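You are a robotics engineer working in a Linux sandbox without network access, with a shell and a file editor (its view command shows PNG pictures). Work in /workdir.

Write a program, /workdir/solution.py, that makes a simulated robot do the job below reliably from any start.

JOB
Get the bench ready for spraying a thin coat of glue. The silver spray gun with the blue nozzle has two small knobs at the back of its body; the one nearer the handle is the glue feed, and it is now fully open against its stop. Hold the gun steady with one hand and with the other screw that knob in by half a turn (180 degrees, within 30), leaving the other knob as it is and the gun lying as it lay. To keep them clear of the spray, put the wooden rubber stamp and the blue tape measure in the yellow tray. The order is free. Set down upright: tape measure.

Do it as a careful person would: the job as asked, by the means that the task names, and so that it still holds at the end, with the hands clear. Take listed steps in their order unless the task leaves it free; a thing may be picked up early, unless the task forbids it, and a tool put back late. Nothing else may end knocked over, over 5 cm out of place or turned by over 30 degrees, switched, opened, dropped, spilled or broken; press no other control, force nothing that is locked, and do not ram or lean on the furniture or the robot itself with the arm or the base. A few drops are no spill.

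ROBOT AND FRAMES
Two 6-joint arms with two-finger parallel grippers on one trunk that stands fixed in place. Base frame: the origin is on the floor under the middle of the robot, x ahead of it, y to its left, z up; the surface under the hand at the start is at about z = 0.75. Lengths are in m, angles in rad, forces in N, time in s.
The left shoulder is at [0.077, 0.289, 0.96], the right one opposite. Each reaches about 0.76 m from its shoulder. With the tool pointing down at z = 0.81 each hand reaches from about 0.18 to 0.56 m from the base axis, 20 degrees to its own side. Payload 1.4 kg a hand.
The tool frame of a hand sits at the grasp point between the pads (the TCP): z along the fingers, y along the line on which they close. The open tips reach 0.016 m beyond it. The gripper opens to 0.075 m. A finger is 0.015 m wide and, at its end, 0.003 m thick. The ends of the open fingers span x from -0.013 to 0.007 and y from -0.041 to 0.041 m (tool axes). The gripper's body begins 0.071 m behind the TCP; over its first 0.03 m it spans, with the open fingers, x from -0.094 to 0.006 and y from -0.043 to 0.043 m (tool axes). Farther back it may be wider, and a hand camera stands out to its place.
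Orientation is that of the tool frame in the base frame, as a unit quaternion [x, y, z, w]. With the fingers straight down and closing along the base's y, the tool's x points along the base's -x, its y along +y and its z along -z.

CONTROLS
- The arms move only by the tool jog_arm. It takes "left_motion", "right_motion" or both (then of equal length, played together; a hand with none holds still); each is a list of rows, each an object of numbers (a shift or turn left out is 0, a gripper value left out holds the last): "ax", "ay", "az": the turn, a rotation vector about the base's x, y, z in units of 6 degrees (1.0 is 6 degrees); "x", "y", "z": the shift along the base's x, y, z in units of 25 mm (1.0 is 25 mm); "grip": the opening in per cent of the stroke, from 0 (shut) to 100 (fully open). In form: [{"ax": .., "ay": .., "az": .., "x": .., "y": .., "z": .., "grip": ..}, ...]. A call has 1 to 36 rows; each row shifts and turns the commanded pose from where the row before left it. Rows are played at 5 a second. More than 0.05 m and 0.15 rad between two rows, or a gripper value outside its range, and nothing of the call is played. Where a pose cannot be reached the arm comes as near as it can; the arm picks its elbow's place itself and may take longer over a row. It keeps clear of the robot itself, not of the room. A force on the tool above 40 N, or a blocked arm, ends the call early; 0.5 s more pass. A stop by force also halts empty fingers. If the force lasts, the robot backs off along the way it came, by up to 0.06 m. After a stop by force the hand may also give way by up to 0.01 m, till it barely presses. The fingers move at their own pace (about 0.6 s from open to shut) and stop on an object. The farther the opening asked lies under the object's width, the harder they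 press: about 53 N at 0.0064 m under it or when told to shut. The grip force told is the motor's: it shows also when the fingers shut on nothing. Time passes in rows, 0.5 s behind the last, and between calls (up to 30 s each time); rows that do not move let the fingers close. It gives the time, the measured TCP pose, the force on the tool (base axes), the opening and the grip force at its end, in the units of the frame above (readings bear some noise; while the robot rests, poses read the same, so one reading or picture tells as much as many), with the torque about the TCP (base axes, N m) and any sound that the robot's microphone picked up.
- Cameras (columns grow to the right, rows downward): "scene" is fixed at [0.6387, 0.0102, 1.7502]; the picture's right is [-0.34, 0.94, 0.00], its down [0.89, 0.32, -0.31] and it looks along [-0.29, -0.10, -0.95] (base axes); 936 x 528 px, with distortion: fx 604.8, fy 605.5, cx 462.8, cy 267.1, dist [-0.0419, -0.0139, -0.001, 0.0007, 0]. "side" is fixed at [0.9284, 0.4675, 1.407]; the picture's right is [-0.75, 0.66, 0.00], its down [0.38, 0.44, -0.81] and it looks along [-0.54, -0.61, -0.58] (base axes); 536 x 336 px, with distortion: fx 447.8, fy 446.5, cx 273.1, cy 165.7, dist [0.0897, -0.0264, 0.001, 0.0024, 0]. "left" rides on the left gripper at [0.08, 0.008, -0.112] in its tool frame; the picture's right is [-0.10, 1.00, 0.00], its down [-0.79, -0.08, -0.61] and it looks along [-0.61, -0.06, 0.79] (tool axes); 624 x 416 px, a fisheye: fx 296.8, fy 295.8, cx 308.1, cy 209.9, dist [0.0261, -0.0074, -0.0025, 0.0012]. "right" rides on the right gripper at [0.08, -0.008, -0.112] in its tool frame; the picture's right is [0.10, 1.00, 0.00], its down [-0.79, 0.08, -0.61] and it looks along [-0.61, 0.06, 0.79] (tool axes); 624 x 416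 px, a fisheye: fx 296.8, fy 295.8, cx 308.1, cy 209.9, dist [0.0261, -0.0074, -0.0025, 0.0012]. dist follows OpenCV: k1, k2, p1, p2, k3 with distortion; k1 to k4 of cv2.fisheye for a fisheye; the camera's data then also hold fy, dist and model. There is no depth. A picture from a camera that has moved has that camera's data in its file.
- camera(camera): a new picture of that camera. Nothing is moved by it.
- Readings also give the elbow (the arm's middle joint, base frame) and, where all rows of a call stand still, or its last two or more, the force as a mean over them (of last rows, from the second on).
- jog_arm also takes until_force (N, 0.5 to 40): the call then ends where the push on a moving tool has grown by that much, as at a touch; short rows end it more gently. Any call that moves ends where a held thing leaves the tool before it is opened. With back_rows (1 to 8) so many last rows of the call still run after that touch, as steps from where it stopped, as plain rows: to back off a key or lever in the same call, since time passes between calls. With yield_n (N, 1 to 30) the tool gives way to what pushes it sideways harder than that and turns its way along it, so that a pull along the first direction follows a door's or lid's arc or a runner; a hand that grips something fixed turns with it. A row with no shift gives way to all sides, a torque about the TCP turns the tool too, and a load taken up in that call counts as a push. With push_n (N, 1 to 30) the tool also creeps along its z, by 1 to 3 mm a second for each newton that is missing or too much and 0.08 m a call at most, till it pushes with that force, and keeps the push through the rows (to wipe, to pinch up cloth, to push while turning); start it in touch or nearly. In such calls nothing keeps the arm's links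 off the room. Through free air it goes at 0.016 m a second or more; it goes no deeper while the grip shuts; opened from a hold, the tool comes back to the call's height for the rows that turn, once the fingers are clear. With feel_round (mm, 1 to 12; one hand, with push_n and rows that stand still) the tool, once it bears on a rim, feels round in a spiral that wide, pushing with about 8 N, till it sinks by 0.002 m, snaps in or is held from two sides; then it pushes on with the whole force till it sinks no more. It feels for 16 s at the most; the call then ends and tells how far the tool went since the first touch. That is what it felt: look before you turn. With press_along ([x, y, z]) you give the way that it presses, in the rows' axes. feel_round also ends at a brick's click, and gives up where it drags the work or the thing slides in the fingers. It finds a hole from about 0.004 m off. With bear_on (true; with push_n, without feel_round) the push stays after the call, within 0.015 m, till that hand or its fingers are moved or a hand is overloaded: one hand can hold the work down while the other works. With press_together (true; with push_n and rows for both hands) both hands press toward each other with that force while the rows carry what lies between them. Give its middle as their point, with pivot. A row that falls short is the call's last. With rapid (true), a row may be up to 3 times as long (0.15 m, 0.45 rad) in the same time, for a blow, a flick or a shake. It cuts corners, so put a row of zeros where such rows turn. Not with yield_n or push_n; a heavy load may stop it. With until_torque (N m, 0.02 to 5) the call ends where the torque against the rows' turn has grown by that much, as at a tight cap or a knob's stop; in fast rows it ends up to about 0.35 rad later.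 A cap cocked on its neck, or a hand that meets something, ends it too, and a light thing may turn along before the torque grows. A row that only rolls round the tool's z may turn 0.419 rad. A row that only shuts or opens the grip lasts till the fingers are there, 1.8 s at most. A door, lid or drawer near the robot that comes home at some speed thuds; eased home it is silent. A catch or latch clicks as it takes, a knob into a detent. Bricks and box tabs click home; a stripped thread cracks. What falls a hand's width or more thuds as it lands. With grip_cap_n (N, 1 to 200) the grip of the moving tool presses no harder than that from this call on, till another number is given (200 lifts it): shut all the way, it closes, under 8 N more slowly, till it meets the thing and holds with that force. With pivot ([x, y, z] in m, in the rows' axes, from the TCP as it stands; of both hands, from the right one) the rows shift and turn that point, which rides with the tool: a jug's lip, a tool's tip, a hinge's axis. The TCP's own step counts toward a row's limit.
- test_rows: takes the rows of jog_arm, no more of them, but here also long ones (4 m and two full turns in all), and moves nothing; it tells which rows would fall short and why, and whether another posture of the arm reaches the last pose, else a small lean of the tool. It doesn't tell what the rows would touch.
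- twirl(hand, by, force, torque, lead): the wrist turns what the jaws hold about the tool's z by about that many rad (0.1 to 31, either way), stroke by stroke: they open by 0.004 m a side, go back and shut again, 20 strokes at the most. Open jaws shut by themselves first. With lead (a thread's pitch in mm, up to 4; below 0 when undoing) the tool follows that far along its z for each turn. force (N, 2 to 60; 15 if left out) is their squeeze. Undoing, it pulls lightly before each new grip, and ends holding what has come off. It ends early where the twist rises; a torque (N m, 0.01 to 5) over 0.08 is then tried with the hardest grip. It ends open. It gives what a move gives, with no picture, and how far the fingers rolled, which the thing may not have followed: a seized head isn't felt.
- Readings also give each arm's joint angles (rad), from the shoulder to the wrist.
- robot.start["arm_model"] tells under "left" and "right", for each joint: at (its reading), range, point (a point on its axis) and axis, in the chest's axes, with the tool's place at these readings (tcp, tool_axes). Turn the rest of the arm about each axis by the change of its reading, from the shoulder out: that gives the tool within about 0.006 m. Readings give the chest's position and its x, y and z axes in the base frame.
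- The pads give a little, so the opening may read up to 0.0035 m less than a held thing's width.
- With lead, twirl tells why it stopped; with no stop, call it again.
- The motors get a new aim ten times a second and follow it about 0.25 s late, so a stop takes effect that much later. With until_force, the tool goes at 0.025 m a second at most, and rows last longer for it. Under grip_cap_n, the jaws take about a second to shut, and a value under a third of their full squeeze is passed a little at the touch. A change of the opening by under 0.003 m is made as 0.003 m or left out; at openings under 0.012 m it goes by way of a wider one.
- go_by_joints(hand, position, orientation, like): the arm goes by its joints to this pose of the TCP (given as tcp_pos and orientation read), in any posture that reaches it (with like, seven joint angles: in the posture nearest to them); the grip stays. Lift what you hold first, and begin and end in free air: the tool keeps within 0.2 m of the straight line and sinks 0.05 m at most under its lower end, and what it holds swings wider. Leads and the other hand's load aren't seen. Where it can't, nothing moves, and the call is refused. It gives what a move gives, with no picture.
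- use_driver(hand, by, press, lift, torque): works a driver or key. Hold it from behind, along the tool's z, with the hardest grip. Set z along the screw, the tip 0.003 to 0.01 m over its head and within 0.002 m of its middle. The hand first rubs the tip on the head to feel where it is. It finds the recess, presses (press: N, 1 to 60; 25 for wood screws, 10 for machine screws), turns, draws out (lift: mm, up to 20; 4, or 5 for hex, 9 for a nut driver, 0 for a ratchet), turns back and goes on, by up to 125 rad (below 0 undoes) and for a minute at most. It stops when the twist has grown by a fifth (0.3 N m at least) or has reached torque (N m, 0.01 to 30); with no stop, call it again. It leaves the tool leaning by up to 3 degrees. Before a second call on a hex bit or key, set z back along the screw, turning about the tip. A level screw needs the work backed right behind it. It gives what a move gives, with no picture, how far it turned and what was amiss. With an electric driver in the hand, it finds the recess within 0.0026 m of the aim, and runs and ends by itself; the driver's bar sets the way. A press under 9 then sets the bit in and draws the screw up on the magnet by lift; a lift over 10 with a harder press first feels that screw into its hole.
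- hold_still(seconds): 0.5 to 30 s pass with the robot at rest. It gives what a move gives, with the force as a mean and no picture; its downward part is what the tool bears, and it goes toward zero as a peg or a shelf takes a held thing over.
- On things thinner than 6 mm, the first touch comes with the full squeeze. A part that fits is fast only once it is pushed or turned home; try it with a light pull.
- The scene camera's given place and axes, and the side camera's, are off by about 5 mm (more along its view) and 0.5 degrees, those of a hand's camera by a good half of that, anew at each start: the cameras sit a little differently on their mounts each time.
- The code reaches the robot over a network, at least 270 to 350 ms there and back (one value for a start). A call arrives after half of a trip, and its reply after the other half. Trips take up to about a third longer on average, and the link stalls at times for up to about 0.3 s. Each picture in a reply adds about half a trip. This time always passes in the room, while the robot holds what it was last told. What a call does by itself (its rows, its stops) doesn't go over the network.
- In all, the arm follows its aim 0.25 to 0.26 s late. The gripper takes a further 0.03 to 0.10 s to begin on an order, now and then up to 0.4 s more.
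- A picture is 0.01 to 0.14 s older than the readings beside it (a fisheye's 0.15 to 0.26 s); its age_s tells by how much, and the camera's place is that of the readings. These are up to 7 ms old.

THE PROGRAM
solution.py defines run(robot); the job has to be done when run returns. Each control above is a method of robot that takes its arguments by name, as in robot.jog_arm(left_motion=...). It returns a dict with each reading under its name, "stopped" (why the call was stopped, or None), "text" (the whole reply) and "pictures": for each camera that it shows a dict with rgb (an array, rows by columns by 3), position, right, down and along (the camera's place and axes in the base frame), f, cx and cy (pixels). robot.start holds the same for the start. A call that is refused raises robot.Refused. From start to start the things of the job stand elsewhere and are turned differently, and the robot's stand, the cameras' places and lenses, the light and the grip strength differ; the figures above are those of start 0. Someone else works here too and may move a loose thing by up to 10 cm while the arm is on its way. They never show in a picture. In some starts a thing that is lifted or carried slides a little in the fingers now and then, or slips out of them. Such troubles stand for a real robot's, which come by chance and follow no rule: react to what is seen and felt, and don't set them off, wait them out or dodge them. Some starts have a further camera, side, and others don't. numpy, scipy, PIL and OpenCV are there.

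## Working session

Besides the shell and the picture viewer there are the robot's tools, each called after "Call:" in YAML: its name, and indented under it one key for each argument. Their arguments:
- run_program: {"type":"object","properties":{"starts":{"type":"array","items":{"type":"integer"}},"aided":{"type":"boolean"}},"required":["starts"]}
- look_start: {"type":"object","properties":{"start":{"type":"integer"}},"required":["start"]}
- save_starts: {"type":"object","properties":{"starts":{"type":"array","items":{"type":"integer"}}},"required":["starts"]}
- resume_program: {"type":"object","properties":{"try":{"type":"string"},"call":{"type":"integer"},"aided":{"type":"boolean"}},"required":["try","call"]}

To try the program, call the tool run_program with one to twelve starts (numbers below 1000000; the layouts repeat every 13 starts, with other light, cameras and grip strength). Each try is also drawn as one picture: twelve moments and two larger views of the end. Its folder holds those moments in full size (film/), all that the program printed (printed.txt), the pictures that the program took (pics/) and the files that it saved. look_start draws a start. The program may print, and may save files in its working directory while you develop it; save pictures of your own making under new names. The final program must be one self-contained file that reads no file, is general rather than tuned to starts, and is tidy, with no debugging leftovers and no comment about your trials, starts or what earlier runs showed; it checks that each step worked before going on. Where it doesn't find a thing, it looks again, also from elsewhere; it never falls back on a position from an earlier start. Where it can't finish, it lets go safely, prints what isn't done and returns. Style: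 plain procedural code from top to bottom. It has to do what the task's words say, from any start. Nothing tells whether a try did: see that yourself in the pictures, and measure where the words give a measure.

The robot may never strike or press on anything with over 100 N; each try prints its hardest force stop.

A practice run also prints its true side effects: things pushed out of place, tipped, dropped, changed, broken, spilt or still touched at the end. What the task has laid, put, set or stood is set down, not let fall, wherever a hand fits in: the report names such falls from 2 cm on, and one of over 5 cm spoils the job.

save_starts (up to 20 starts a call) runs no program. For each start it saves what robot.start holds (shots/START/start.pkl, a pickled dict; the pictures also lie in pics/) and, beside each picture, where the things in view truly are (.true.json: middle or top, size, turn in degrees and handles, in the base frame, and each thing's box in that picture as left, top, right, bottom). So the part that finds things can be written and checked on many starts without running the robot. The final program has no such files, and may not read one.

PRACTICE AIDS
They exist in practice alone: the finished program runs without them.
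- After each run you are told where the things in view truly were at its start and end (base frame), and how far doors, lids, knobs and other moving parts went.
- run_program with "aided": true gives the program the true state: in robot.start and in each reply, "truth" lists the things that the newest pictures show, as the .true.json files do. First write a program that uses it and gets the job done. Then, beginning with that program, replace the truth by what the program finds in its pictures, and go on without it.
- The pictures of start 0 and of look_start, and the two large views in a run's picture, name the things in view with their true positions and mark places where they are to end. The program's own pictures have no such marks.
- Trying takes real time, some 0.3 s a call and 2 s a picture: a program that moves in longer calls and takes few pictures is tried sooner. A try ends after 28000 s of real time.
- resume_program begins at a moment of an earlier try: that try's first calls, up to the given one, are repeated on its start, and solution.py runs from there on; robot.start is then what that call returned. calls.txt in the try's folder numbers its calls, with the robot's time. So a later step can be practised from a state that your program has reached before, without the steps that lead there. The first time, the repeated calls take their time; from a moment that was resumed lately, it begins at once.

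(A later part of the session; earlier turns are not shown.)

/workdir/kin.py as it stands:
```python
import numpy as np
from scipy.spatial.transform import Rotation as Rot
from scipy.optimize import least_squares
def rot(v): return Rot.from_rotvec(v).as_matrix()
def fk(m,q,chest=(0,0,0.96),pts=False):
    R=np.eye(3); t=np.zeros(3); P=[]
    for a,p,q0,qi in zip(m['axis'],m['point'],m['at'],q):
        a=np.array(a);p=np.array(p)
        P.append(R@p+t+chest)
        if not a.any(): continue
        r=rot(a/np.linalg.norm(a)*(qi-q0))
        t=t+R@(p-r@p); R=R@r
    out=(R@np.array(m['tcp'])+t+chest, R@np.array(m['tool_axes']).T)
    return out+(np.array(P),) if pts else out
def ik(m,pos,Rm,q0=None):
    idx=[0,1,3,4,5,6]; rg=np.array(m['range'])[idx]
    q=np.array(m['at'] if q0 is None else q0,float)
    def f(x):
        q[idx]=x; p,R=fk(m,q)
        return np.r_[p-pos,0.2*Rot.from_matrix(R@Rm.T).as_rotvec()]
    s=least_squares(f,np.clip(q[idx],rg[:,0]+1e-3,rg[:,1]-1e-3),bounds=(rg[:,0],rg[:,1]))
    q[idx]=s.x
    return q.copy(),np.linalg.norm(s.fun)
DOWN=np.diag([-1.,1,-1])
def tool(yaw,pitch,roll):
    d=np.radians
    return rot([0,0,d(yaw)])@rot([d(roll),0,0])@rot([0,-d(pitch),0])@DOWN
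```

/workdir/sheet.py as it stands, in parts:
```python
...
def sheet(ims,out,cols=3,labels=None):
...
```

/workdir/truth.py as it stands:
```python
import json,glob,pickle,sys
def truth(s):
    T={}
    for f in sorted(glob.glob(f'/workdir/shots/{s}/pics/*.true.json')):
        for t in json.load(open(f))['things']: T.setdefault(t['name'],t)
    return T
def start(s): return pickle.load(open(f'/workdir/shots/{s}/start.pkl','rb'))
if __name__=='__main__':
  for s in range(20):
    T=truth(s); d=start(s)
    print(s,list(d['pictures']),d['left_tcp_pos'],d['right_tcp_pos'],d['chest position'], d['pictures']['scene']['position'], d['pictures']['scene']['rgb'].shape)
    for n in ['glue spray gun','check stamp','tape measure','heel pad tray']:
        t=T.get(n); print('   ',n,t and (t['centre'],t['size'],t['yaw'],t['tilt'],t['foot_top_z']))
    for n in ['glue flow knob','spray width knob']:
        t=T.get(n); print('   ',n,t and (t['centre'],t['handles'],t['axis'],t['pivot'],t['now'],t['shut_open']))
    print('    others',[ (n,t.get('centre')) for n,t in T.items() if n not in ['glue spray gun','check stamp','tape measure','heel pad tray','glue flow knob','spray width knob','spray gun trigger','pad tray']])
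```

```bash
cd /workdir; cat fit0.py; cat P.json; cat t4.py; cat head0.py; cat solution.py
```

```text
exec(open('/workdir/src/a_geom.py').read())
def prism(outline,low,high): return np.array([(x,y,z) for x,y in outline for z in (low,high)])*MM
def flat(outline,z): return np.array([(x,y,z) for x,y in outline])*MM
def rod(start,end,radius,end_radius=None,sides=20):
    start,end=np.array(start,float),np.array(end,float)
    axis=(end-start)/np.linalg.norm(end-start)
    u=np.cross(axis,Z if abs(axis[2])<0.9 else X); u/=np.linalg.norm(u); v=np.cross(axis,u)
    a=np.linspace(0,2*np.pi,sides,endpoint=False)[:,None]; ring=np.cos(a)*u+np.sin(a)*v
    return np.vstack([start+radius*ring,end+(end_radius or radius)*ring])*MM
def hidden(eye,points,solids,slack=0.002):
    ray=points-eye; length=np.linalg.norm(ray,axis=1); out=np.zeros(len(points),bool)
    for planes in solids:
        start=planes[:,:3]@eye+planes[:,3]; rate=ray@planes[:,:3].T
        cross=-start/np.where(abs(rate)<1e-12,1e-12,rate)
        enter=np.where(rate<0,cross,0).max(1); leave=np.minimum(np.where(rate>=0,cross,1).min(1),1)
        out|=(leave-enter)*length>slack
    return out
def planes(points,grow=0):
    e=ConvexHull(points).equations; e=np.unique(e.round(6),axis=0); e[:,3]-=grow; return e
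def finger(w,side):
    prof=[(6,16,3),(-6,16,3),(6,0,6),(-21,0,6),(6,-60,26),(-75,-60,26)]
    return np.array([(x*MM,side*(w/2+d*t*MM),z*MM) for x,z,t in prof for d in (0,1)])
def maps(cam):
    im=cv2.GaussianBlur(cam['rgb'].astype(np.float32),(0,0),0.7)
    l=np.log(im+8)
    return {'blue':l[...,2]-l[...,0],'light':np.log(im.mean(-1)+8)}
def model(P):
    g=lambda *k:[P[i] for i in k]
    body=[(P['b0'],P['b1']),(P['b0'],P['b2']),(P['b3'],P['b2']),(P['b4'],P['b5']),(P['b6'],P['b7']),(P['b6'],P['b1'])]
    hb=[(P['h0'],P['hl0']),(P['h1'],P['hl1']),(P['h2'],P['hl2']),(P['h3'],P['hl3'])]
    hf=[(P['f0'],P['fl0']),(P['f1'],P['hl1']),(P['f2'],P['hl2']),(P['f3'],P['fl3'])]
    ring=rod((P['r0'],0,0),(P['r1'],0,0),P['rr'])
    n1=rod((P['n1a'],P['n1l0'],0),(P['n1a2'],P['n1l1'],0),P['n1r']); n2=rod((P['n2a'],P['n2l0'],0),(P['n2a2'],P['n2l1'],0),P['n2r'])
    k1=rod((P['k0'],0,0),(P['k1'],0,0),P['kr']); k2=rod((P['w0'],P['wl'],0),(P['w1'],P['wl'],0),P['wr'])
    hook=rod((P['t0'],P['tl0'],0),(P['t1'],P['tl1'],0),P['tr'])
    neck=rod((P['b6'],0,0),(P['r0'],0,0),P['nr0'],P['nr1'])
    solids=[prism(body[:4]+[(P['b4'],P['b1'])],-P['bz'],P['bz']),prism(body[3:]+[(P['b4'],P['b1'])],-P['bz'],P['bz']),neck,ring,k1,k2]+[prism([hb[i],hb[i+1],hf[i+1],hf[i]],-P['hz'],P['hz']) for i in range(3)]
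    marks=[('path',flat([(64,P['b1']),body[0],body[1],body[2],body[3]],P['bz']),'blue',1),
           ('path',flat(hb+hf[::-1],P['hz']),'blue',1),
           ('solid',ring,'blue',1),('solid',n1,'blue',-1),('solid',n2,'blue',-1),
           ('solid',k1,'blue',1),('solid',k2,'blue',1),('solid',hook,'blue',1)]
    return marks,solids
P0=dict(b0=10,b1=-12,b2=30,b3=47,b4=66,b5=17,b6=91,b7=12,bz=12,hz=12,
 h0=14,h1=14,h2=-1,h3=-12,hl0=-14,hl1=-43,hl2=-78,hl3=-122,f0=39,f1=31,f2=20,f3=12,fl0=-14,fl3=-125,
 r0=123,r1=136,rr=19,n1a=-3,n1a2=-4,n1l0=-134,n1l1=-146,n1r=8,n2a=106,n2a2=107,n2l0=-25,n2l1=-39,n2r=8.5,
 k0=-19,k1=-10,kr=8.5,w0=-10,w1=-2,wl=21,wr=8,t0=30,t1=53,tl0=48,tl1=50,tr=3.5,nr0=12,nr1=14.5)
def samples(cam,marks,solids,T,blockers,step=2.5*MM):
    out=[]
    for m,(kind,pts,ch,sg) in enumerate(marks):
        uv=project(cam,place(T,pts))
        if kind=='solid':
            ix=cv2.convexHull(uv.astype(np.float32),returnPoints=False).ravel(); pairs=list(zip(ix,np.roll(ix,-1)))
        else: ix=np.arange(len(pts)); pairs=list(zip(ix[:-1],ix[1:]))
        s=np.sign(cv2.contourArea(uv[ix].astype(np.float32),oriented=True))
        for i,j in pairs:
            n=max(1,int(np.linalg.norm(pts[i]-pts[j])/step))
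            for f in (np.arange(n)+0.5)/n: out.append((m,i,j,f,s*sg))
    A=np.array(out); m,i,j=A[:,:3].astype(int).T; f=A[:,3:4]
    off=np.cumsum([0]+[len(k[1]) for k in marks]); allp=np.vstack([k[1] for k in marks]); i=i+off[m]; j=j+off[m]
    Pm=allp[i]*(1-f)+allp[j]*f; W=place(T,Pm); uv=project(cam,W)
    d=allp[j]-allp[i]; d/=np.linalg.norm(d,axis=1)[:,None]
    tg=project(cam,place(T,Pm+d*MM))-uv; ln=np.linalg.norm(tg,axis=1); tg/=ln[:,None]+1e-9
    nrm=np.stack([-tg[:,1],tg[:,0]],1)*A[:,4:5]
    ok=in_view(cam,uv)&~hidden(place(np.linalg.inv(T),cam['position']),Pm,solids)&~hidden(cam['position'],W,blockers,0)
    return dict(m=m[ok],i=i[ok],j=j[ok],f=f[ok],P=Pm[ok],uv=uv[ok],n=nrm[ok],t=tg[ok],ln=ln[ok])
def search(im,S,reach):
    s=np.arange(-reach-1,reach+1.01,0.5)
    pr=sum(sample(im,S['uv'][:,None]+s[None,:,None]*S['n'][:,None]+k*S['t'][:,None]) for k in (-1.5,0,1.5))/3
    g=pr[:,4:]-pr[:,:-4]; s=s[2:-2]
    w=np.maximum(g,0)*np.exp(-0.5*(s/(0.7*reach))**2); b=w.argmax(1); r=np.arange(len(b))
    near=np.maximum(g-0.5*g[r,b][:,None],0)*(abs(s-s[b][:,None])<=1.5)
    return (near*s).sum(1)/(near.sum(1)+1e-9),g[r,b]
def jac(cam,T,S):
    uv=S['uv']; return np.stack([((project(cam,place(advance(T,e*1e-5),S['P']))-uv)*S['n']).sum(1)/1e-5 for e in np.eye(6)],1)
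def refine(cam,mp,marks,solids,T,blockers,sig,reaches=(10,7,5,4,3,3)):
    T0=T; prior=np.diag(1/np.array(sig)**2)
    for reach in reaches:
        S=samples(cam,marks,solids,T,blockers); d,g=search(mp['blue'],S,reach); J=jac(cam,T,S)
        w0=np.clip(g/0.12,0,1)**2*np.minimum(S['ln'],1.5)/1.5; x=np.zeros(6)
        for sc in (reach/2,reach/3,reach/4,reach/4):
            w=w0/(1+((d-J@x)/sc)**2)**2/(reach/3)**2
            H=J.T@(J*w[:,None])+prior; x=np.linalg.solve(H,J.T@(w*d)-prior@difference(T,T0))
        T=advance(T,x)
    S['d']=d; S['w']=w; S['g']=g; S['r']=d-J@x
    return T,S,np.sqrt(np.diag(np.linalg.inv(H)))
def coarse(cam,mp,marks,solids,T,blockers,span=45):
    eye=cam['position']; best=(-9,)
    im=cv2.GaussianBlur(mp['blue'],(0,0),2); gy,gx=np.gradient(im); G=np.dstack([gx,gy]); G=G/(np.linalg.norm(G,axis=2)[...,None]+0.02)
    S=samples(cam,marks,solids,T,[]); c=place(T,S['P'].mean(0)); ray=(c-eye); D=np.linalg.norm(ray); ray/=D
    uv0=project(cam,c); du=np.arange(-span,span+1,2.); sh=np.stack(np.meshgrid(du,du),-1).reshape(-1,2)
    for a in (-6,-3,0,3,6):
        for k in (-0.1,-0.05,0,0.05,0.1):
            Tk=pose(c+k*D*ray,turn(ray,a))@pose(-c)@T; uv=project(cam,place(Tk,S['P']))
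            q=uv[None]+sh[:,None]; sc=((sample(G,q)*S['n']).sum(-1)*in_view(cam,q)).mean(1); b=sc.argmax()
            if sc[b]>best[0]: best=(sc[b],Tk,sh[b])
    _,T,s=best
    ax=np.stack([cam['down'],cam['right']]); J=np.stack([(project(cam,eye+turn(a,1)@(c-eye))-uv0) for a in ax],1); w=np.linalg.solve(J,s)@ax
    return pose(eye,turn(w,1))@pose(-eye)@T,best[0]
def tcp(r,h): return pose(r[h+'_tcp_pos'],Rotation.from_quat(r[h+'_orientation']).as_matrix())
def blockers(r,h): return [planes(place(tcp(r,h),finger(r[h+'_grip_width'],s)),0.003) for s in (-1,1)]
def overlay(cam,S,z=3,box=None):
    im=np.clip(cv2.resize(cam['rgb'],None,fx=z,fy=z,interpolation=cv2.INTER_CUBIC)*1.4,0,255).astype(np.uint8)
    for u,w in zip(S['uv'],S['w']): cv2.circle(im,tuple(np.round((u+0.5)*z-0.5).astype(int).tolist()),1,(0,255,0) if w>0.2 else (255,0,0),-1)
    lo=np.maximum(S['uv'].min(0)-12,0)*z; hi=(S['uv'].max(0)+12)*z
    return im[int(lo[1]):int(hi[1]),int(lo[0]):int(hi[0])]
{"b0": 8.981887325505358, "b1": -13.417981816595653, "b2": 30.880162247056393, "b3": 46.20895650622302, "b4": 67.09152409116872, "b5": 18.901063428280285, "b6": 91.0, "b7": 12.0, "bz": 7.775940163173636, "hz": 8.1314825661898, "h0": 10.946377735791343, "h1": 12.03899564094558, "h2": -4.436643935757298, "h3": -16.851521962473065, "hl0": -14.0722269274916, "hl1": -41.87515886673303, "hl2": -80.3957332842524, "hl3": -132.04844596683262, "f0": 42.67141855160951, "f1": 36.80354471225158, "f2": 25.101277933061862, "f3": 15.573047443360077, "fl0": -14.775599452109068, "fl3": -128.50316617863322, "r0": 124.79964873935711, "r1": 135.76516493088477, "rr": 18.95735289056497, "n1a": -3.844595660296435, "n1a2": -4.709048321995484, "n1l0": -141.78971522452636, "n1l1": -149.0036519810773, "n1r": 7.156757636217455, "n2a": 109.95226161809988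, "n2a2": 110.6704823718403, "n2l0": -27.447703459239182, "n2l1": -39.238663631347684, "n2r": 8.371522435304069, "k0": -18.906332764276566, "k1": -13.093059865886532, "kr": 9.288611042584186, "w0": -7.514460449523445, "w1": -2.9946956154358286, "wl": 20.496661821592422, "wr": 9.22789157603139, "t0": 33.69363862160127, "t1": 57.77883305743828, "tl0": 46.549288708633206, "tl1": 47.28430716926303, "tr": 3.155677131441258, "nr0": 12.0, "nr1": 14.5}from fit0 import *; import pickle,json,sys; from sheet import sheet
V=pickle.load(open('views2.pkl','rb'))
def show(n,K,z=7,c=(-5,10,0),size=(86,64)):
    f,k,h,cam,m,T=V[n]; u0=project(cam,place(T,np.array(c)*MM)); 
    sc=np.linalg.norm(place(T,np.array(c)*MM)-cam['position'])/0.14; z=z*sc; W,H=int(size[0]*7),int(size[1]*7)
    A=np.float32([[z,0,W/2-z*u0[0]],[0,z,H/2-z*u0[1]]]); im=cv2.warpAffine(cam['rgb'],A,(W,H),flags=cv2.INTER_CUBIC); im=np.clip(im*1.6,0,255).astype(np.uint8)
    for (a,l,nn,r,col) in K:
        t=np.linspace(0,2*np.pi,28,endpoint=False); P=np.stack([np.full_like(t,a),l+r*np.cos(t),nn+r*np.sin(t)],1)*MM
        for u in project(cam,place(T,P)): cv2.circle(im,(int(round(z*u[0]+A[0,2])),int(round(z*u[1]+A[1,2]))),1,col,-1)
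    return im
G=(0,255,0);R=(255,0,0)
if __name__=='__main__':
  K=eval(sys.argv[1]); ids=[24,36,49,17,15,41]
  sheet([show(n,K) for n in ids],'v/a.png',3,ids)
import numpy as np, pickle
from scipy.spatial.transform import Rotation as Rot
def rot(v): return Rot.from_rotvec(v).as_matrix()
DOWN=np.diag([-1.,1,-1])
def tool(yaw,pitch,roll):
    d=np.radians
    return rot([0,0,d(yaw)])@rot([d(roll),0,0])@rot([0,-d(pitch),0])@DOWN
def run(robot):
    st=robot.start; log=[]; last=[st]
    cmd={h:[np.array(st[h+'_tcp_pos']),Rot.from_quat(st[h+'_orientation']).as_matrix()] for h in ('left','right')}
    def move(h,p,R,grip=None,**kw):
        p=np.array(p,float); d=p-cmd[h][0]; w=Rot.from_matrix(R@cmd[h][1].T).as_rotvec()
        n=int(max(1,np.ceil(np.linalg.norm(d)/0.025),np.ceil(np.linalg.norm(w)/0.12)))
        row=dict(zip(('x','y','z','ax','ay','az'),map(float,np.r_[d/n/0.025,np.degrees(w)/n/6])))
        if grip is not None: row['grip']=grip
        r=robot.jog_arm(**{h+'_motion':[row]*n},**kw); cmd[h]=[p,R]; last[0]=r
        e=np.array(r[h+'_tcp_pos'])-p; ew=np.degrees((Rot.from_quat(r[h+'_orientation'])*Rot.from_matrix(R).inv()).as_rotvec())
        print(h,np.round(p,3),'err mm',np.round(e*1000,1),'deg',np.round(ew,1),'F',r[h+'_contact_force'],r['stopped'],r[h+'_grip_width'],r['clock'])
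        return r
    def pic(*cs):
        for c in cs:
            r=robot.camera(camera=c); log.append((c,r,last[0])); print('pic',len(log)-1,c,list(r.keys()) if len(log)==1 else '')
        pickle.dump(log,open('log.pkl','wb'))
import numpy as np, pickle
from scipy.spatial.transform import Rotation as Rot
def rot(v): return Rot.from_rotvec(v).as_matrix()
DOWN=np.diag([-1.,1,-1])
def tool(yaw,pitch,roll):
    d=np.radians
    return rot([0,0,d(yaw)])@rot([d(roll),0,0])@rot([0,-d(pitch),0])@DOWN
def run(robot):
    st=robot.start; log=[]; last=[st]; mv=[]
    cmd={h:[np.array(st[h+'_tcp_pos']),Rot.from_quat(st[h+'_orientation']).as_matrix()] for h in ('left','right')}
    def move(h,p,R,grip=None,n=None,**kw):
        p=np.array(p,float); d=p-cmd[h][0]; w=Rot.from_matrix(R@cmd[h][1].T).as_rotvec()
        n=n or int(max(1,np.ceil(np.linalg.norm(d)/0.025),np.ceil(np.linalg.norm(w)/0.12)))
        row=dict(zip(('x','y','z','ax','ay','az'),map(float,np.r_[d/n/0.025,np.degrees(w)/n/6])))
        if grip is not None: row['grip']=grip
        r=robot.jog_arm(**{h+'_motion':[row]*n},**kw); cmd[h]=[p,R]; last[0]=r
        mv.append((h,p,R,n,r))
        for k in r:
            if 'reach' in k or 'clear' in k or 'short' in k: print(k,r[k])
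        return r
    def pic(*cs):
        for c in cs:
            r=robot.camera(camera=c); log.append((c,r,last[0]))
    rng=np.random.default_rng(0)
    move('left',[0.33,0.25,0.95],tool(0,0,0))
    move('right',[0.42,-0.16,0.92],tool(21,20,0))
    P=np.array([0.515,-0.115,0.815]); R=tool(21,28,0)
    move('right',P,R,35); pic('right')
    for ax in range(3):
        for s in [1]*3+[-1]*6+[1]*6+[-1]*3:
            P=P+np.eye(3)[ax]*0.004*s; move('right',P,R)
    for k in range(25):
        move('right',P+rng.normal(size=3)*0.006,rot(rng.normal(size=3)*0.03)@R,n=[1,1,4][k%3])
    for k in range(3): move('right',*cmd['right'])
    for k in range(3): move('right',*cmd['right'],35+5*k)
    for r in (-25,0,25,40,0,-25):
        move('right',P,tool(21,28,r),35); pic('right')
    move('right',P+[-0.04,-0.015,0.03],tool(21,28,0),35); pic('right')
    move('right',P+[-0.04,-0.015,-0.01],tool(21,28,0),35); pic('right')
    move('right',P+[-0.04,-0.1,0.07],tool(21,20,0),35)
    move('left',[0.45,0.1,0.92],tool(21,15,-45)); pic('left')
    move('left',[0.53,0.02,0.85],tool(21,15,-45),30); pic('left')
    P=np.array([0.55,-0.02,0.81]); R=tool(21,15,-45)
    move('left',P,R); pic('left')
    for k in range(15):
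        move('left',P+[0,0,0.01]+rng.normal(size=3)*0.006,rot(rng.normal(size=3)*0.03)@R,n=[1,1,4][k%3])
    pic('left')
    pickle.dump((st['arm_model'],mv,log),open('log.pkl','wb'))
```

```bash
cd /workdir; python3 t4.py "[(-22,0,-0.5,9,G),(-13,0,-0.5,9,G),(-12,20.7,-0.5,8.7,R),(-3,20.7,-0.5,8.7,R)]"; cat runs/005_start3/printed.txt | head -30; ls runs/005_start3; cat shots/0/pics/000_scene.true.json | head -c 3500
```

```text
calls.txt
film
film.png
log.pkl
pics
printed.txt
solution.py
{"time_s": 0.0, "things": [{"name": "glue spray gun", "centre": [0.618, -0.128, 0.771], "size": [0.159, 0.038, 0.204], "yaw": 21.0, "tilt": 91, "foot_top_z": [0.745, 0.797], "box": [318, 375, 445, 484]}, {"name": "glue flow knob", "centre": [0.527, -0.111, 0.765], "handles": [[0.524, -0.112, 0.764]], "moves": "turns", "axis": [-0.93, -0.36, -0.07], "pivot": [0.537, -0.107, 0.765], "now": 360.0, "shut_open": [0.0, 360.0], "box": [407, 368, 418, 384]}, {"name": "check stamp", "centre": [0.349, -0.141, 0.789], "size": [0.062, 0.032, 0.078], "yaw": -112.0, "tilt": 0, "foot_top_z": [0.75, 0.828], "handles": [[0.349, -0.141, 0.811]], "box": [414, 250, 452, 288]}, {"name": "pad tray", "top": [0.372, 0.037, 0.754], "size": [0.194, 0.134], "yaw": 174.0}, {"name": "tape measure", "centre": [0.448, 0.185, 0.783], "size": [0.072, 0.032, 0.067], "yaw": 161.0, "tilt": 1, "foot_top_z": [0.75, 0.817], "box": [582, 366, 627, 414]}, {"name": "heel pad tray", "centre": [0.372, 0.037, 0.77], "size": [0.2, 0.14, 0.04], "yaw": 174.0, "tilt": 0, "foot_top_z": [0.75, 0.79], "box": [468, 245, 575, 387]}, {"name": "spray width knob", "centre": [0.527, -0.088, 0.765], "handles": [[0.526, -0.089, 0.765]], "moves": "turns", "axis": [-0.93, -0.36, -0.07], "pivot": [0.529, -0.088, 0.765], "now": 180.0, "shut_open":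 [0.0, 180.0], "box": [419, 374, 431, 384]}, {"name": "spray gun trigger", "centre": [0.624, -0.126, 0.771], "handles": [[0.627, -0.131, 0.771]], "moves": "turns", "axis": [0.07, 0.01, -1.0], "pivot": [0.603, -0.073, 0.77], "now": -0.0, "shut_open": [0.0, 16.0], "box": [357, 423, 420, 434]}, {"name": "crumpled film scrap", "centre": [0.718, -0.259, 0.755], "corners": [[0.732, -0.261, 0.757], [0.708, -0.252, 0.753], [0.704, -0.257, 0.757], [0.728, -0.266, 0.754]], "top_z": 0.763, "box": [273, 449, 288, 468]}, {"name": "medium foam insole", "centre": [0.696, 0.176, 0.755], "size": [0.25, 0.092, 0.003], "yaw": -179.0, "tilt": 1, "foot_top_z": [0.752, 0.758], "box": [528, 460, 584, 544]}, {"name": "medium foam insole", "centre": [0.7, 0.179, 0.758], "size": [0.25, 0.092, 0.003], "yaw": -180.0, "tilt": 1, "foot_top_z": [0.755, 0.761], "box": [529, 464, 595, 544]}]}
```

View /workdir/v/a.png

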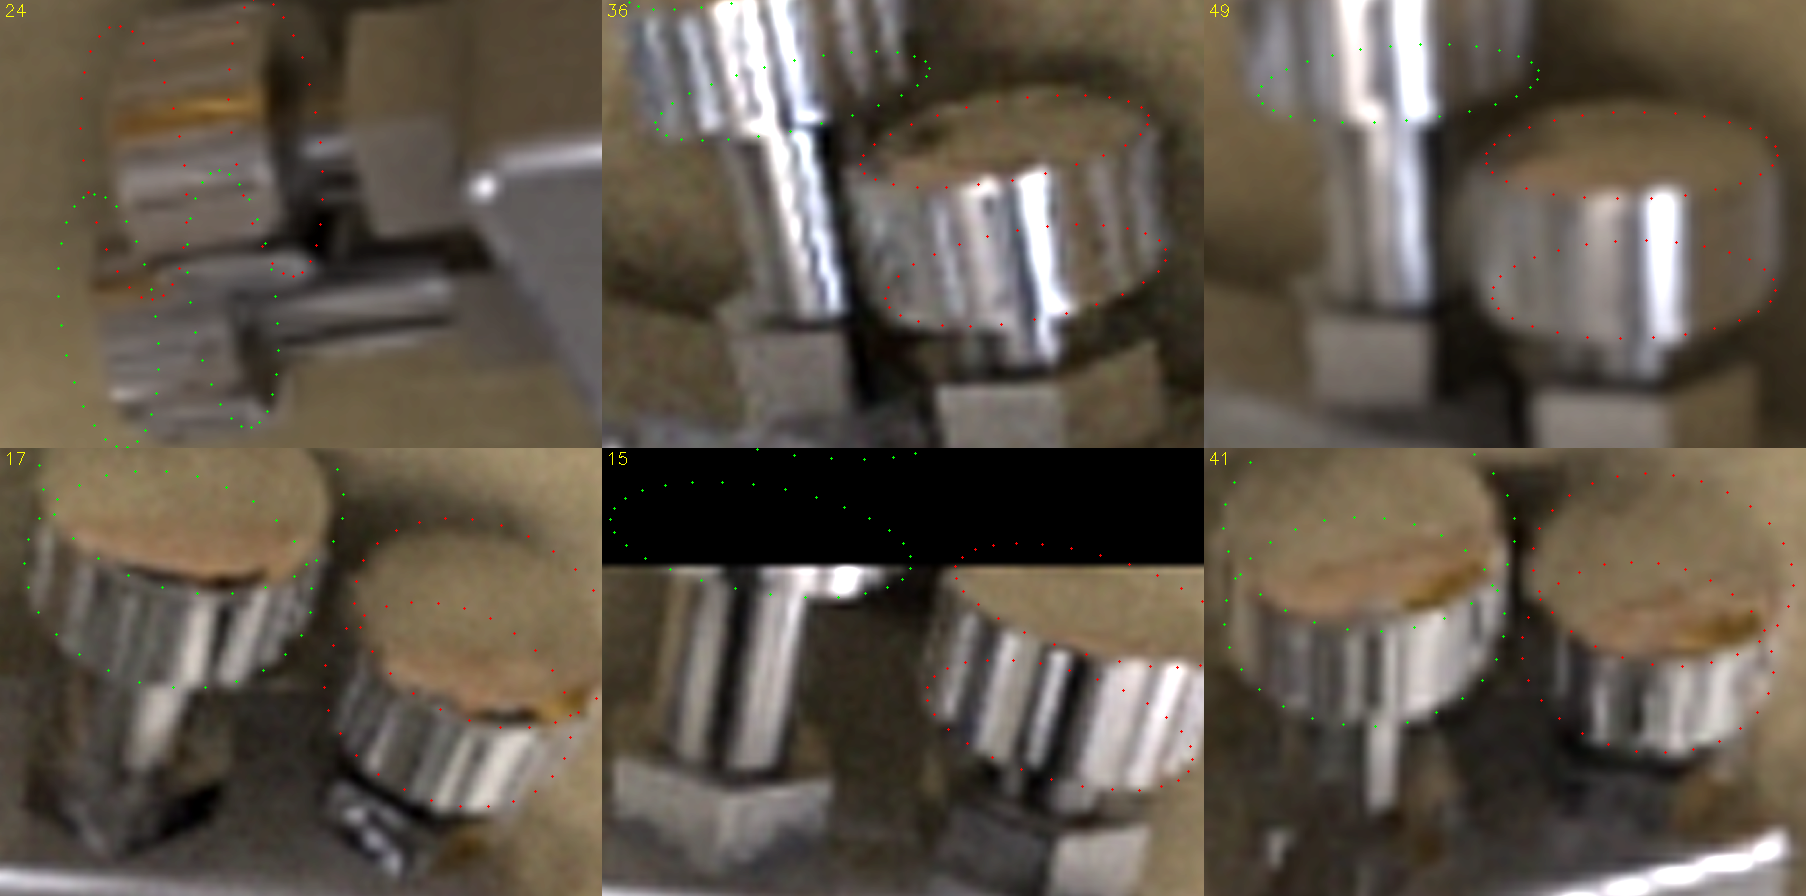

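View /workdir/start0/pics/000_scene.png

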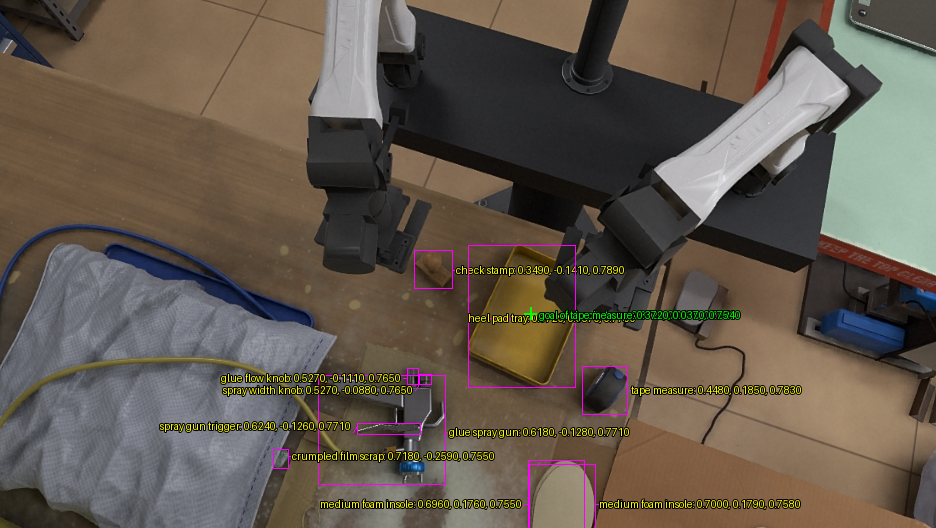

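```bash
cd /workdir; cat t3.py; cat an1.py; python3 -c "
from truth import *
d=start(0); print(d.keys()); import json; print(json.dumps(d['arm_model']['right'])); print({k:v for k,v in d['pictures']['right'].items() if k!='rgb'}); print(d['text'][:1500])"
```

```text
from fit0 import *; import pickle,json; from sheet import sheet; from truth import start
np.set_printoptions(precision=1,suppress=True,linewidth=190,formatter={'float':lambda x:'%5.1f'%x})
V=[[v[0]+v[2],v[3],v[4][v[2]+'_grip_width'],tcp(v[4],v[2])] for v in pickle.load(open('views2.pkl','rb'))]
for s in range(20):
    d=start(s)
    for h in HANDS: V.append(['s%d'%s+h,d['pictures'][h],d[h+'_grip_width'],tcp(d,h)])
ZS=[16,10,0,-12,-25]
def fm(P,w):
    marks=[]
    for s in (-1,1):
        outer=[(6.5,s*(w*500+P['t%d'%i]),z) for i,z in enumerate(ZS)]
        inner=[(P['x%d'%i],s*(w*500+P['gap']),z) for i,z in enumerate(ZS)]
        pts=outer[::-1]+[(6.5,s*(w*500+P['gap']),16)]+(inner if w>0.02 else [])
        marks.append(('path',np.array(pts)*MM,'light',-1))
    return marks
P=dict(gap=0,t0=2.5,t1=4,t2=7,t3=11,t4=16,x0=-6,x1=-12,x2=-21,x3=-32,x4=-45); keys=list(P); Pi=dict(P)
sig={k:4. for k in keys}; sig['gap']=0.01
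MP=[maps(v[1]) for v in V]; off={v[0]:np.zeros(3) for v in V}
def samp(cam,marks,T):
    S=samples(cam,marks,[],T,[],1.5*MM); return S
for it,reach in enumerate([12,12,10,8,6,5,4,3,3,3,3,3]):
    G={}
    for n,(g,cam,w,T) in enumerate(V):
        if w<0.02: continue
        marks=fm(P,w); ap=lambda P:np.vstack([k[1] for k in fm(P,w)]); A0=ap(P); dA=[(ap({**P,k:P[k]+0.01})-A0)/0.01 for k in keys]
        Tn=T@pose(off[g]); S=samp(cam,marks,Tn); d,gr=search(MP[n]['light'],S,reach)
        wt=np.clip(gr/0.25,0,1)**2/(1+(d/(reach/2))**2)**2
        Jx=np.stack([((project(cam,place(Tn,S['P']+e*1e-5))-S['uv'])*S['n']).sum(1)/1e-5 for e in np.eye(3)],1)
        Jp=np.stack([((D[S['i']]*(1-S['f'])+D[S['j']]*S['f'])*Jx).sum(1) for D in dA],1)
        G.setdefault(g,[]).append((Jx,Jp,d,wt)); S['w']=wt; V[n]=V[n][:4]; MP[n]['S']=S
    H=np.diag([1/sig[k]**2 for k in keys]); b=H@np.array([Pi[k]-P[k] for k in keys]); keep=[]
    for g,l in G.items():
        J,Jp,d,w=[np.concatenate(x) for x in zip(*l)]; pr=np.eye(3)/0.003**2
        K=np.linalg.inv(J.T@(J*w[:,None])+pr); Hxp=J.T@(Jp*w[:,None]); gx=J.T@(w*d)-pr@off[g]
        H+=Jp.T@(Jp*w[:,None])-Hxp.T@K@Hxp; b+=Jp.T@(w*d)-Hxp.T@K@gx; keep.append((g,K,Hxp,gx))
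    x=np.linalg.solve(H,b)*(it>0)
    for k,v in zip(keys,x): P[k]+=v
    for g,K,Hxp,gx in keep: off[g]=off[g]+K@(gx-Hxp@x)
print({k:round(float(v),1) for k,v in P.items()})
for g in list(off)[:8]+['s0right','s0left','s3right','s3left','s7right','s7left']: print(g,off[g]*1000)
for h in HANDS:
    O=np.array([off['s%d'%s+h] for s in range(20)])*1000; print(h,O.mean(0),O.std(0),abs(O).max(0))
def ov(n):
    S=MP[n]['S']; k=S['P'][:,2]>-0.012; return overlay(V[n][1],{a:b[k] for a,b in S.items()},4)
ids=[1,15,7,33,36,46]
sheet([ov(i) for i in ids],'v/a.png',2,ids)
from kin import *; import pickle,sys
np.set_printoptions(precision=1,suppress=True,linewidth=190,floatmode='fixed',formatter={'float':lambda x:'%5.1f'%x})
M,mv,log=pickle.load(open(sys.argv[1],'rb'))
idx=[0,1,3,4,5,6]; prev={}; E=[]
for k,(h,p,R,n,r) in enumerate(mv):
    qr=np.array(r[h+'_joint angles']); pr=np.array(r[h+'_tcp_pos']); Rr=Rot.from_quat(r[h+'_orientation']).as_matrix()
    pf,Rf=fk(M[h],qr); E.append(np.r_[(pf-pr)*1000,Rot.from_matrix(Rf@Rr.T).as_rotvec()*1000])
    qc,_=ik(M[h],p,R,qr); q,_=ik(M[h],pr,Rr,qr)
    if h in prev and eval(sys.argv[2]): print(k,h[0],n,'dcmd',(qc-prev[h][0])[idx]*1000,'dq',(q-prev[h][1])[idx]*1000,'lag',(qc-q)[idx]*1000)
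    prev[h]=(qc,q)
E=np.array(E); print('fk err',E.mean(0),E.std(0),abs(E).max(0))
dict_keys(['stopped', 'text', 'clock', 'left_tcp_pos', 'left_orientation', 'left_contact_force', 'left_wrist_torque', 'left_grip_width', 'left_grip_force', 'left_joint angles', 'left_elbow', 'right_tcp_pos', 'right_orientation', 'right_contact_force', 'right_wrist_torque', 'right_grip_width', 'right_grip_force', 'right_joint angles', 'right_elbow', 'chest position', 'chest axes', 'pictures', 'arm_model'])
{"at": [0.30962, 0.27524, 0.0, 1.62159, 1.24128, 1.56364, 0.3091], "range": [[-2.58309, 3.01942], [-1.53589, 2.05949], [0.0, 0.0], [0.03491, 3.05433], [-1.53589, 1.53589], [0.03491, 3.10669], [-2.05949, 2.05949]], "point": [[0.06, -0.3, -0.0409], [0.079, -0.2939, 0.0], [0.079, -0.2939, 0.0], [0.1474, -0.272, 0.2541], [0.3868, -0.1955, 0.2324], [0.4246, -0.1834, 0.1586], [0.387, -0.1951, 0.1231]], "axis": [[0.0, 0.0, 1.0], [-0.3046, 0.9525, 0.0], [0.0, 0.0, 0.0], [-0.3046, 0.9525, 0.0], [-0.3046, 0.9525, 0.0], [-0.9525, -0.3046, -0.0034], [0.0011, 0.0078, -1.0]], "slides": [false, false, false, false, false, false, false], "tcp": [0.3432, -0.1941, -0.0079], "tool_axes": [[-1.0, -0.0005, -0.0011], [-0.0005, 1.0, 0.0078], [0.0011, 0.0078, -1.0]]}
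{'position': array([ 0.2625, -0.2026,  1.064 ]), 'right': array([-0.0976,  0.9952,  0.0077]), 'down': array([0.7864, 0.0723, 0.6134]), 'along': array([ 0.6099,  0.0658, -0.7897]), 'f': 296.8, 'cx': 308.1, 'cy': 209.9, 'fy': 295.8, 'dist': array([ 0.0261, -0.0074, -0.0025,  0.0012]), 'model': 'fisheye', 'age_s': 0.213}
clock: 0.0
left_tcp_pos: [0.3166, 0.1014, 0.9529]
left_orientation: [0.002, 1.0, -0.004, -0.001]
left_contact_force: [0.9, -0.1, -0.7]
left_wrist_torque: [-0.05, 0.01, 0.04]
left_grip_width: 0.0751
left_grip_force: 0.1
left_joint angles: [0.581, 0.339, 0.0, 1.534, 1.264, 1.562, 0.576]
left_elbow: [0.1499, 0.2409, 1.2089]
right_tcp_pos: [0.343, -0.1942, 0.952]
right_orientation: [0.0, 1.0, 0.003, 0.001]
right_contact_force: [-0.7, 0.0, 0.4]
right_wrist_torque: [-0.02, 0.01, 0.01]
right_grip_width: 0.0751
right_grip_force: 0.0
right_joint angles: [0.309, 0.276, 0.0, 1.621, 1.241, 1.564, 0.309]
right_elbow: [0.1468, -0.2721, 1.2139]
chest position: [0.0001, 0.0001, 0.9598]
chest axes: [[1.0, -0.0002, 0.0], [0.0002, 1.0, 0.0], [0.0, 0.0, 1.0]]
```

```bash
cd /workdir; python3 -c "
from truth import *; from sheet import sheet; import cv2,numpy as np
ims=[]
for s in (0,1,2,5):
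    c=start(s)['pictures']['right']; im=c['rgb']; print(im.shape,c['f'])
    ims.append(cv2.resize(im,None,fx=1.5,fy=1.5,interpolation=cv2.INTER_CUBIC)*1.3)
sheet(ims,'v/a.png',2)"
```

```text
(416, 624, 3) 296.8
(416, 624, 3) 296.8
(416, 624, 3) 296.8
(416, 624, 3) 296.8
```

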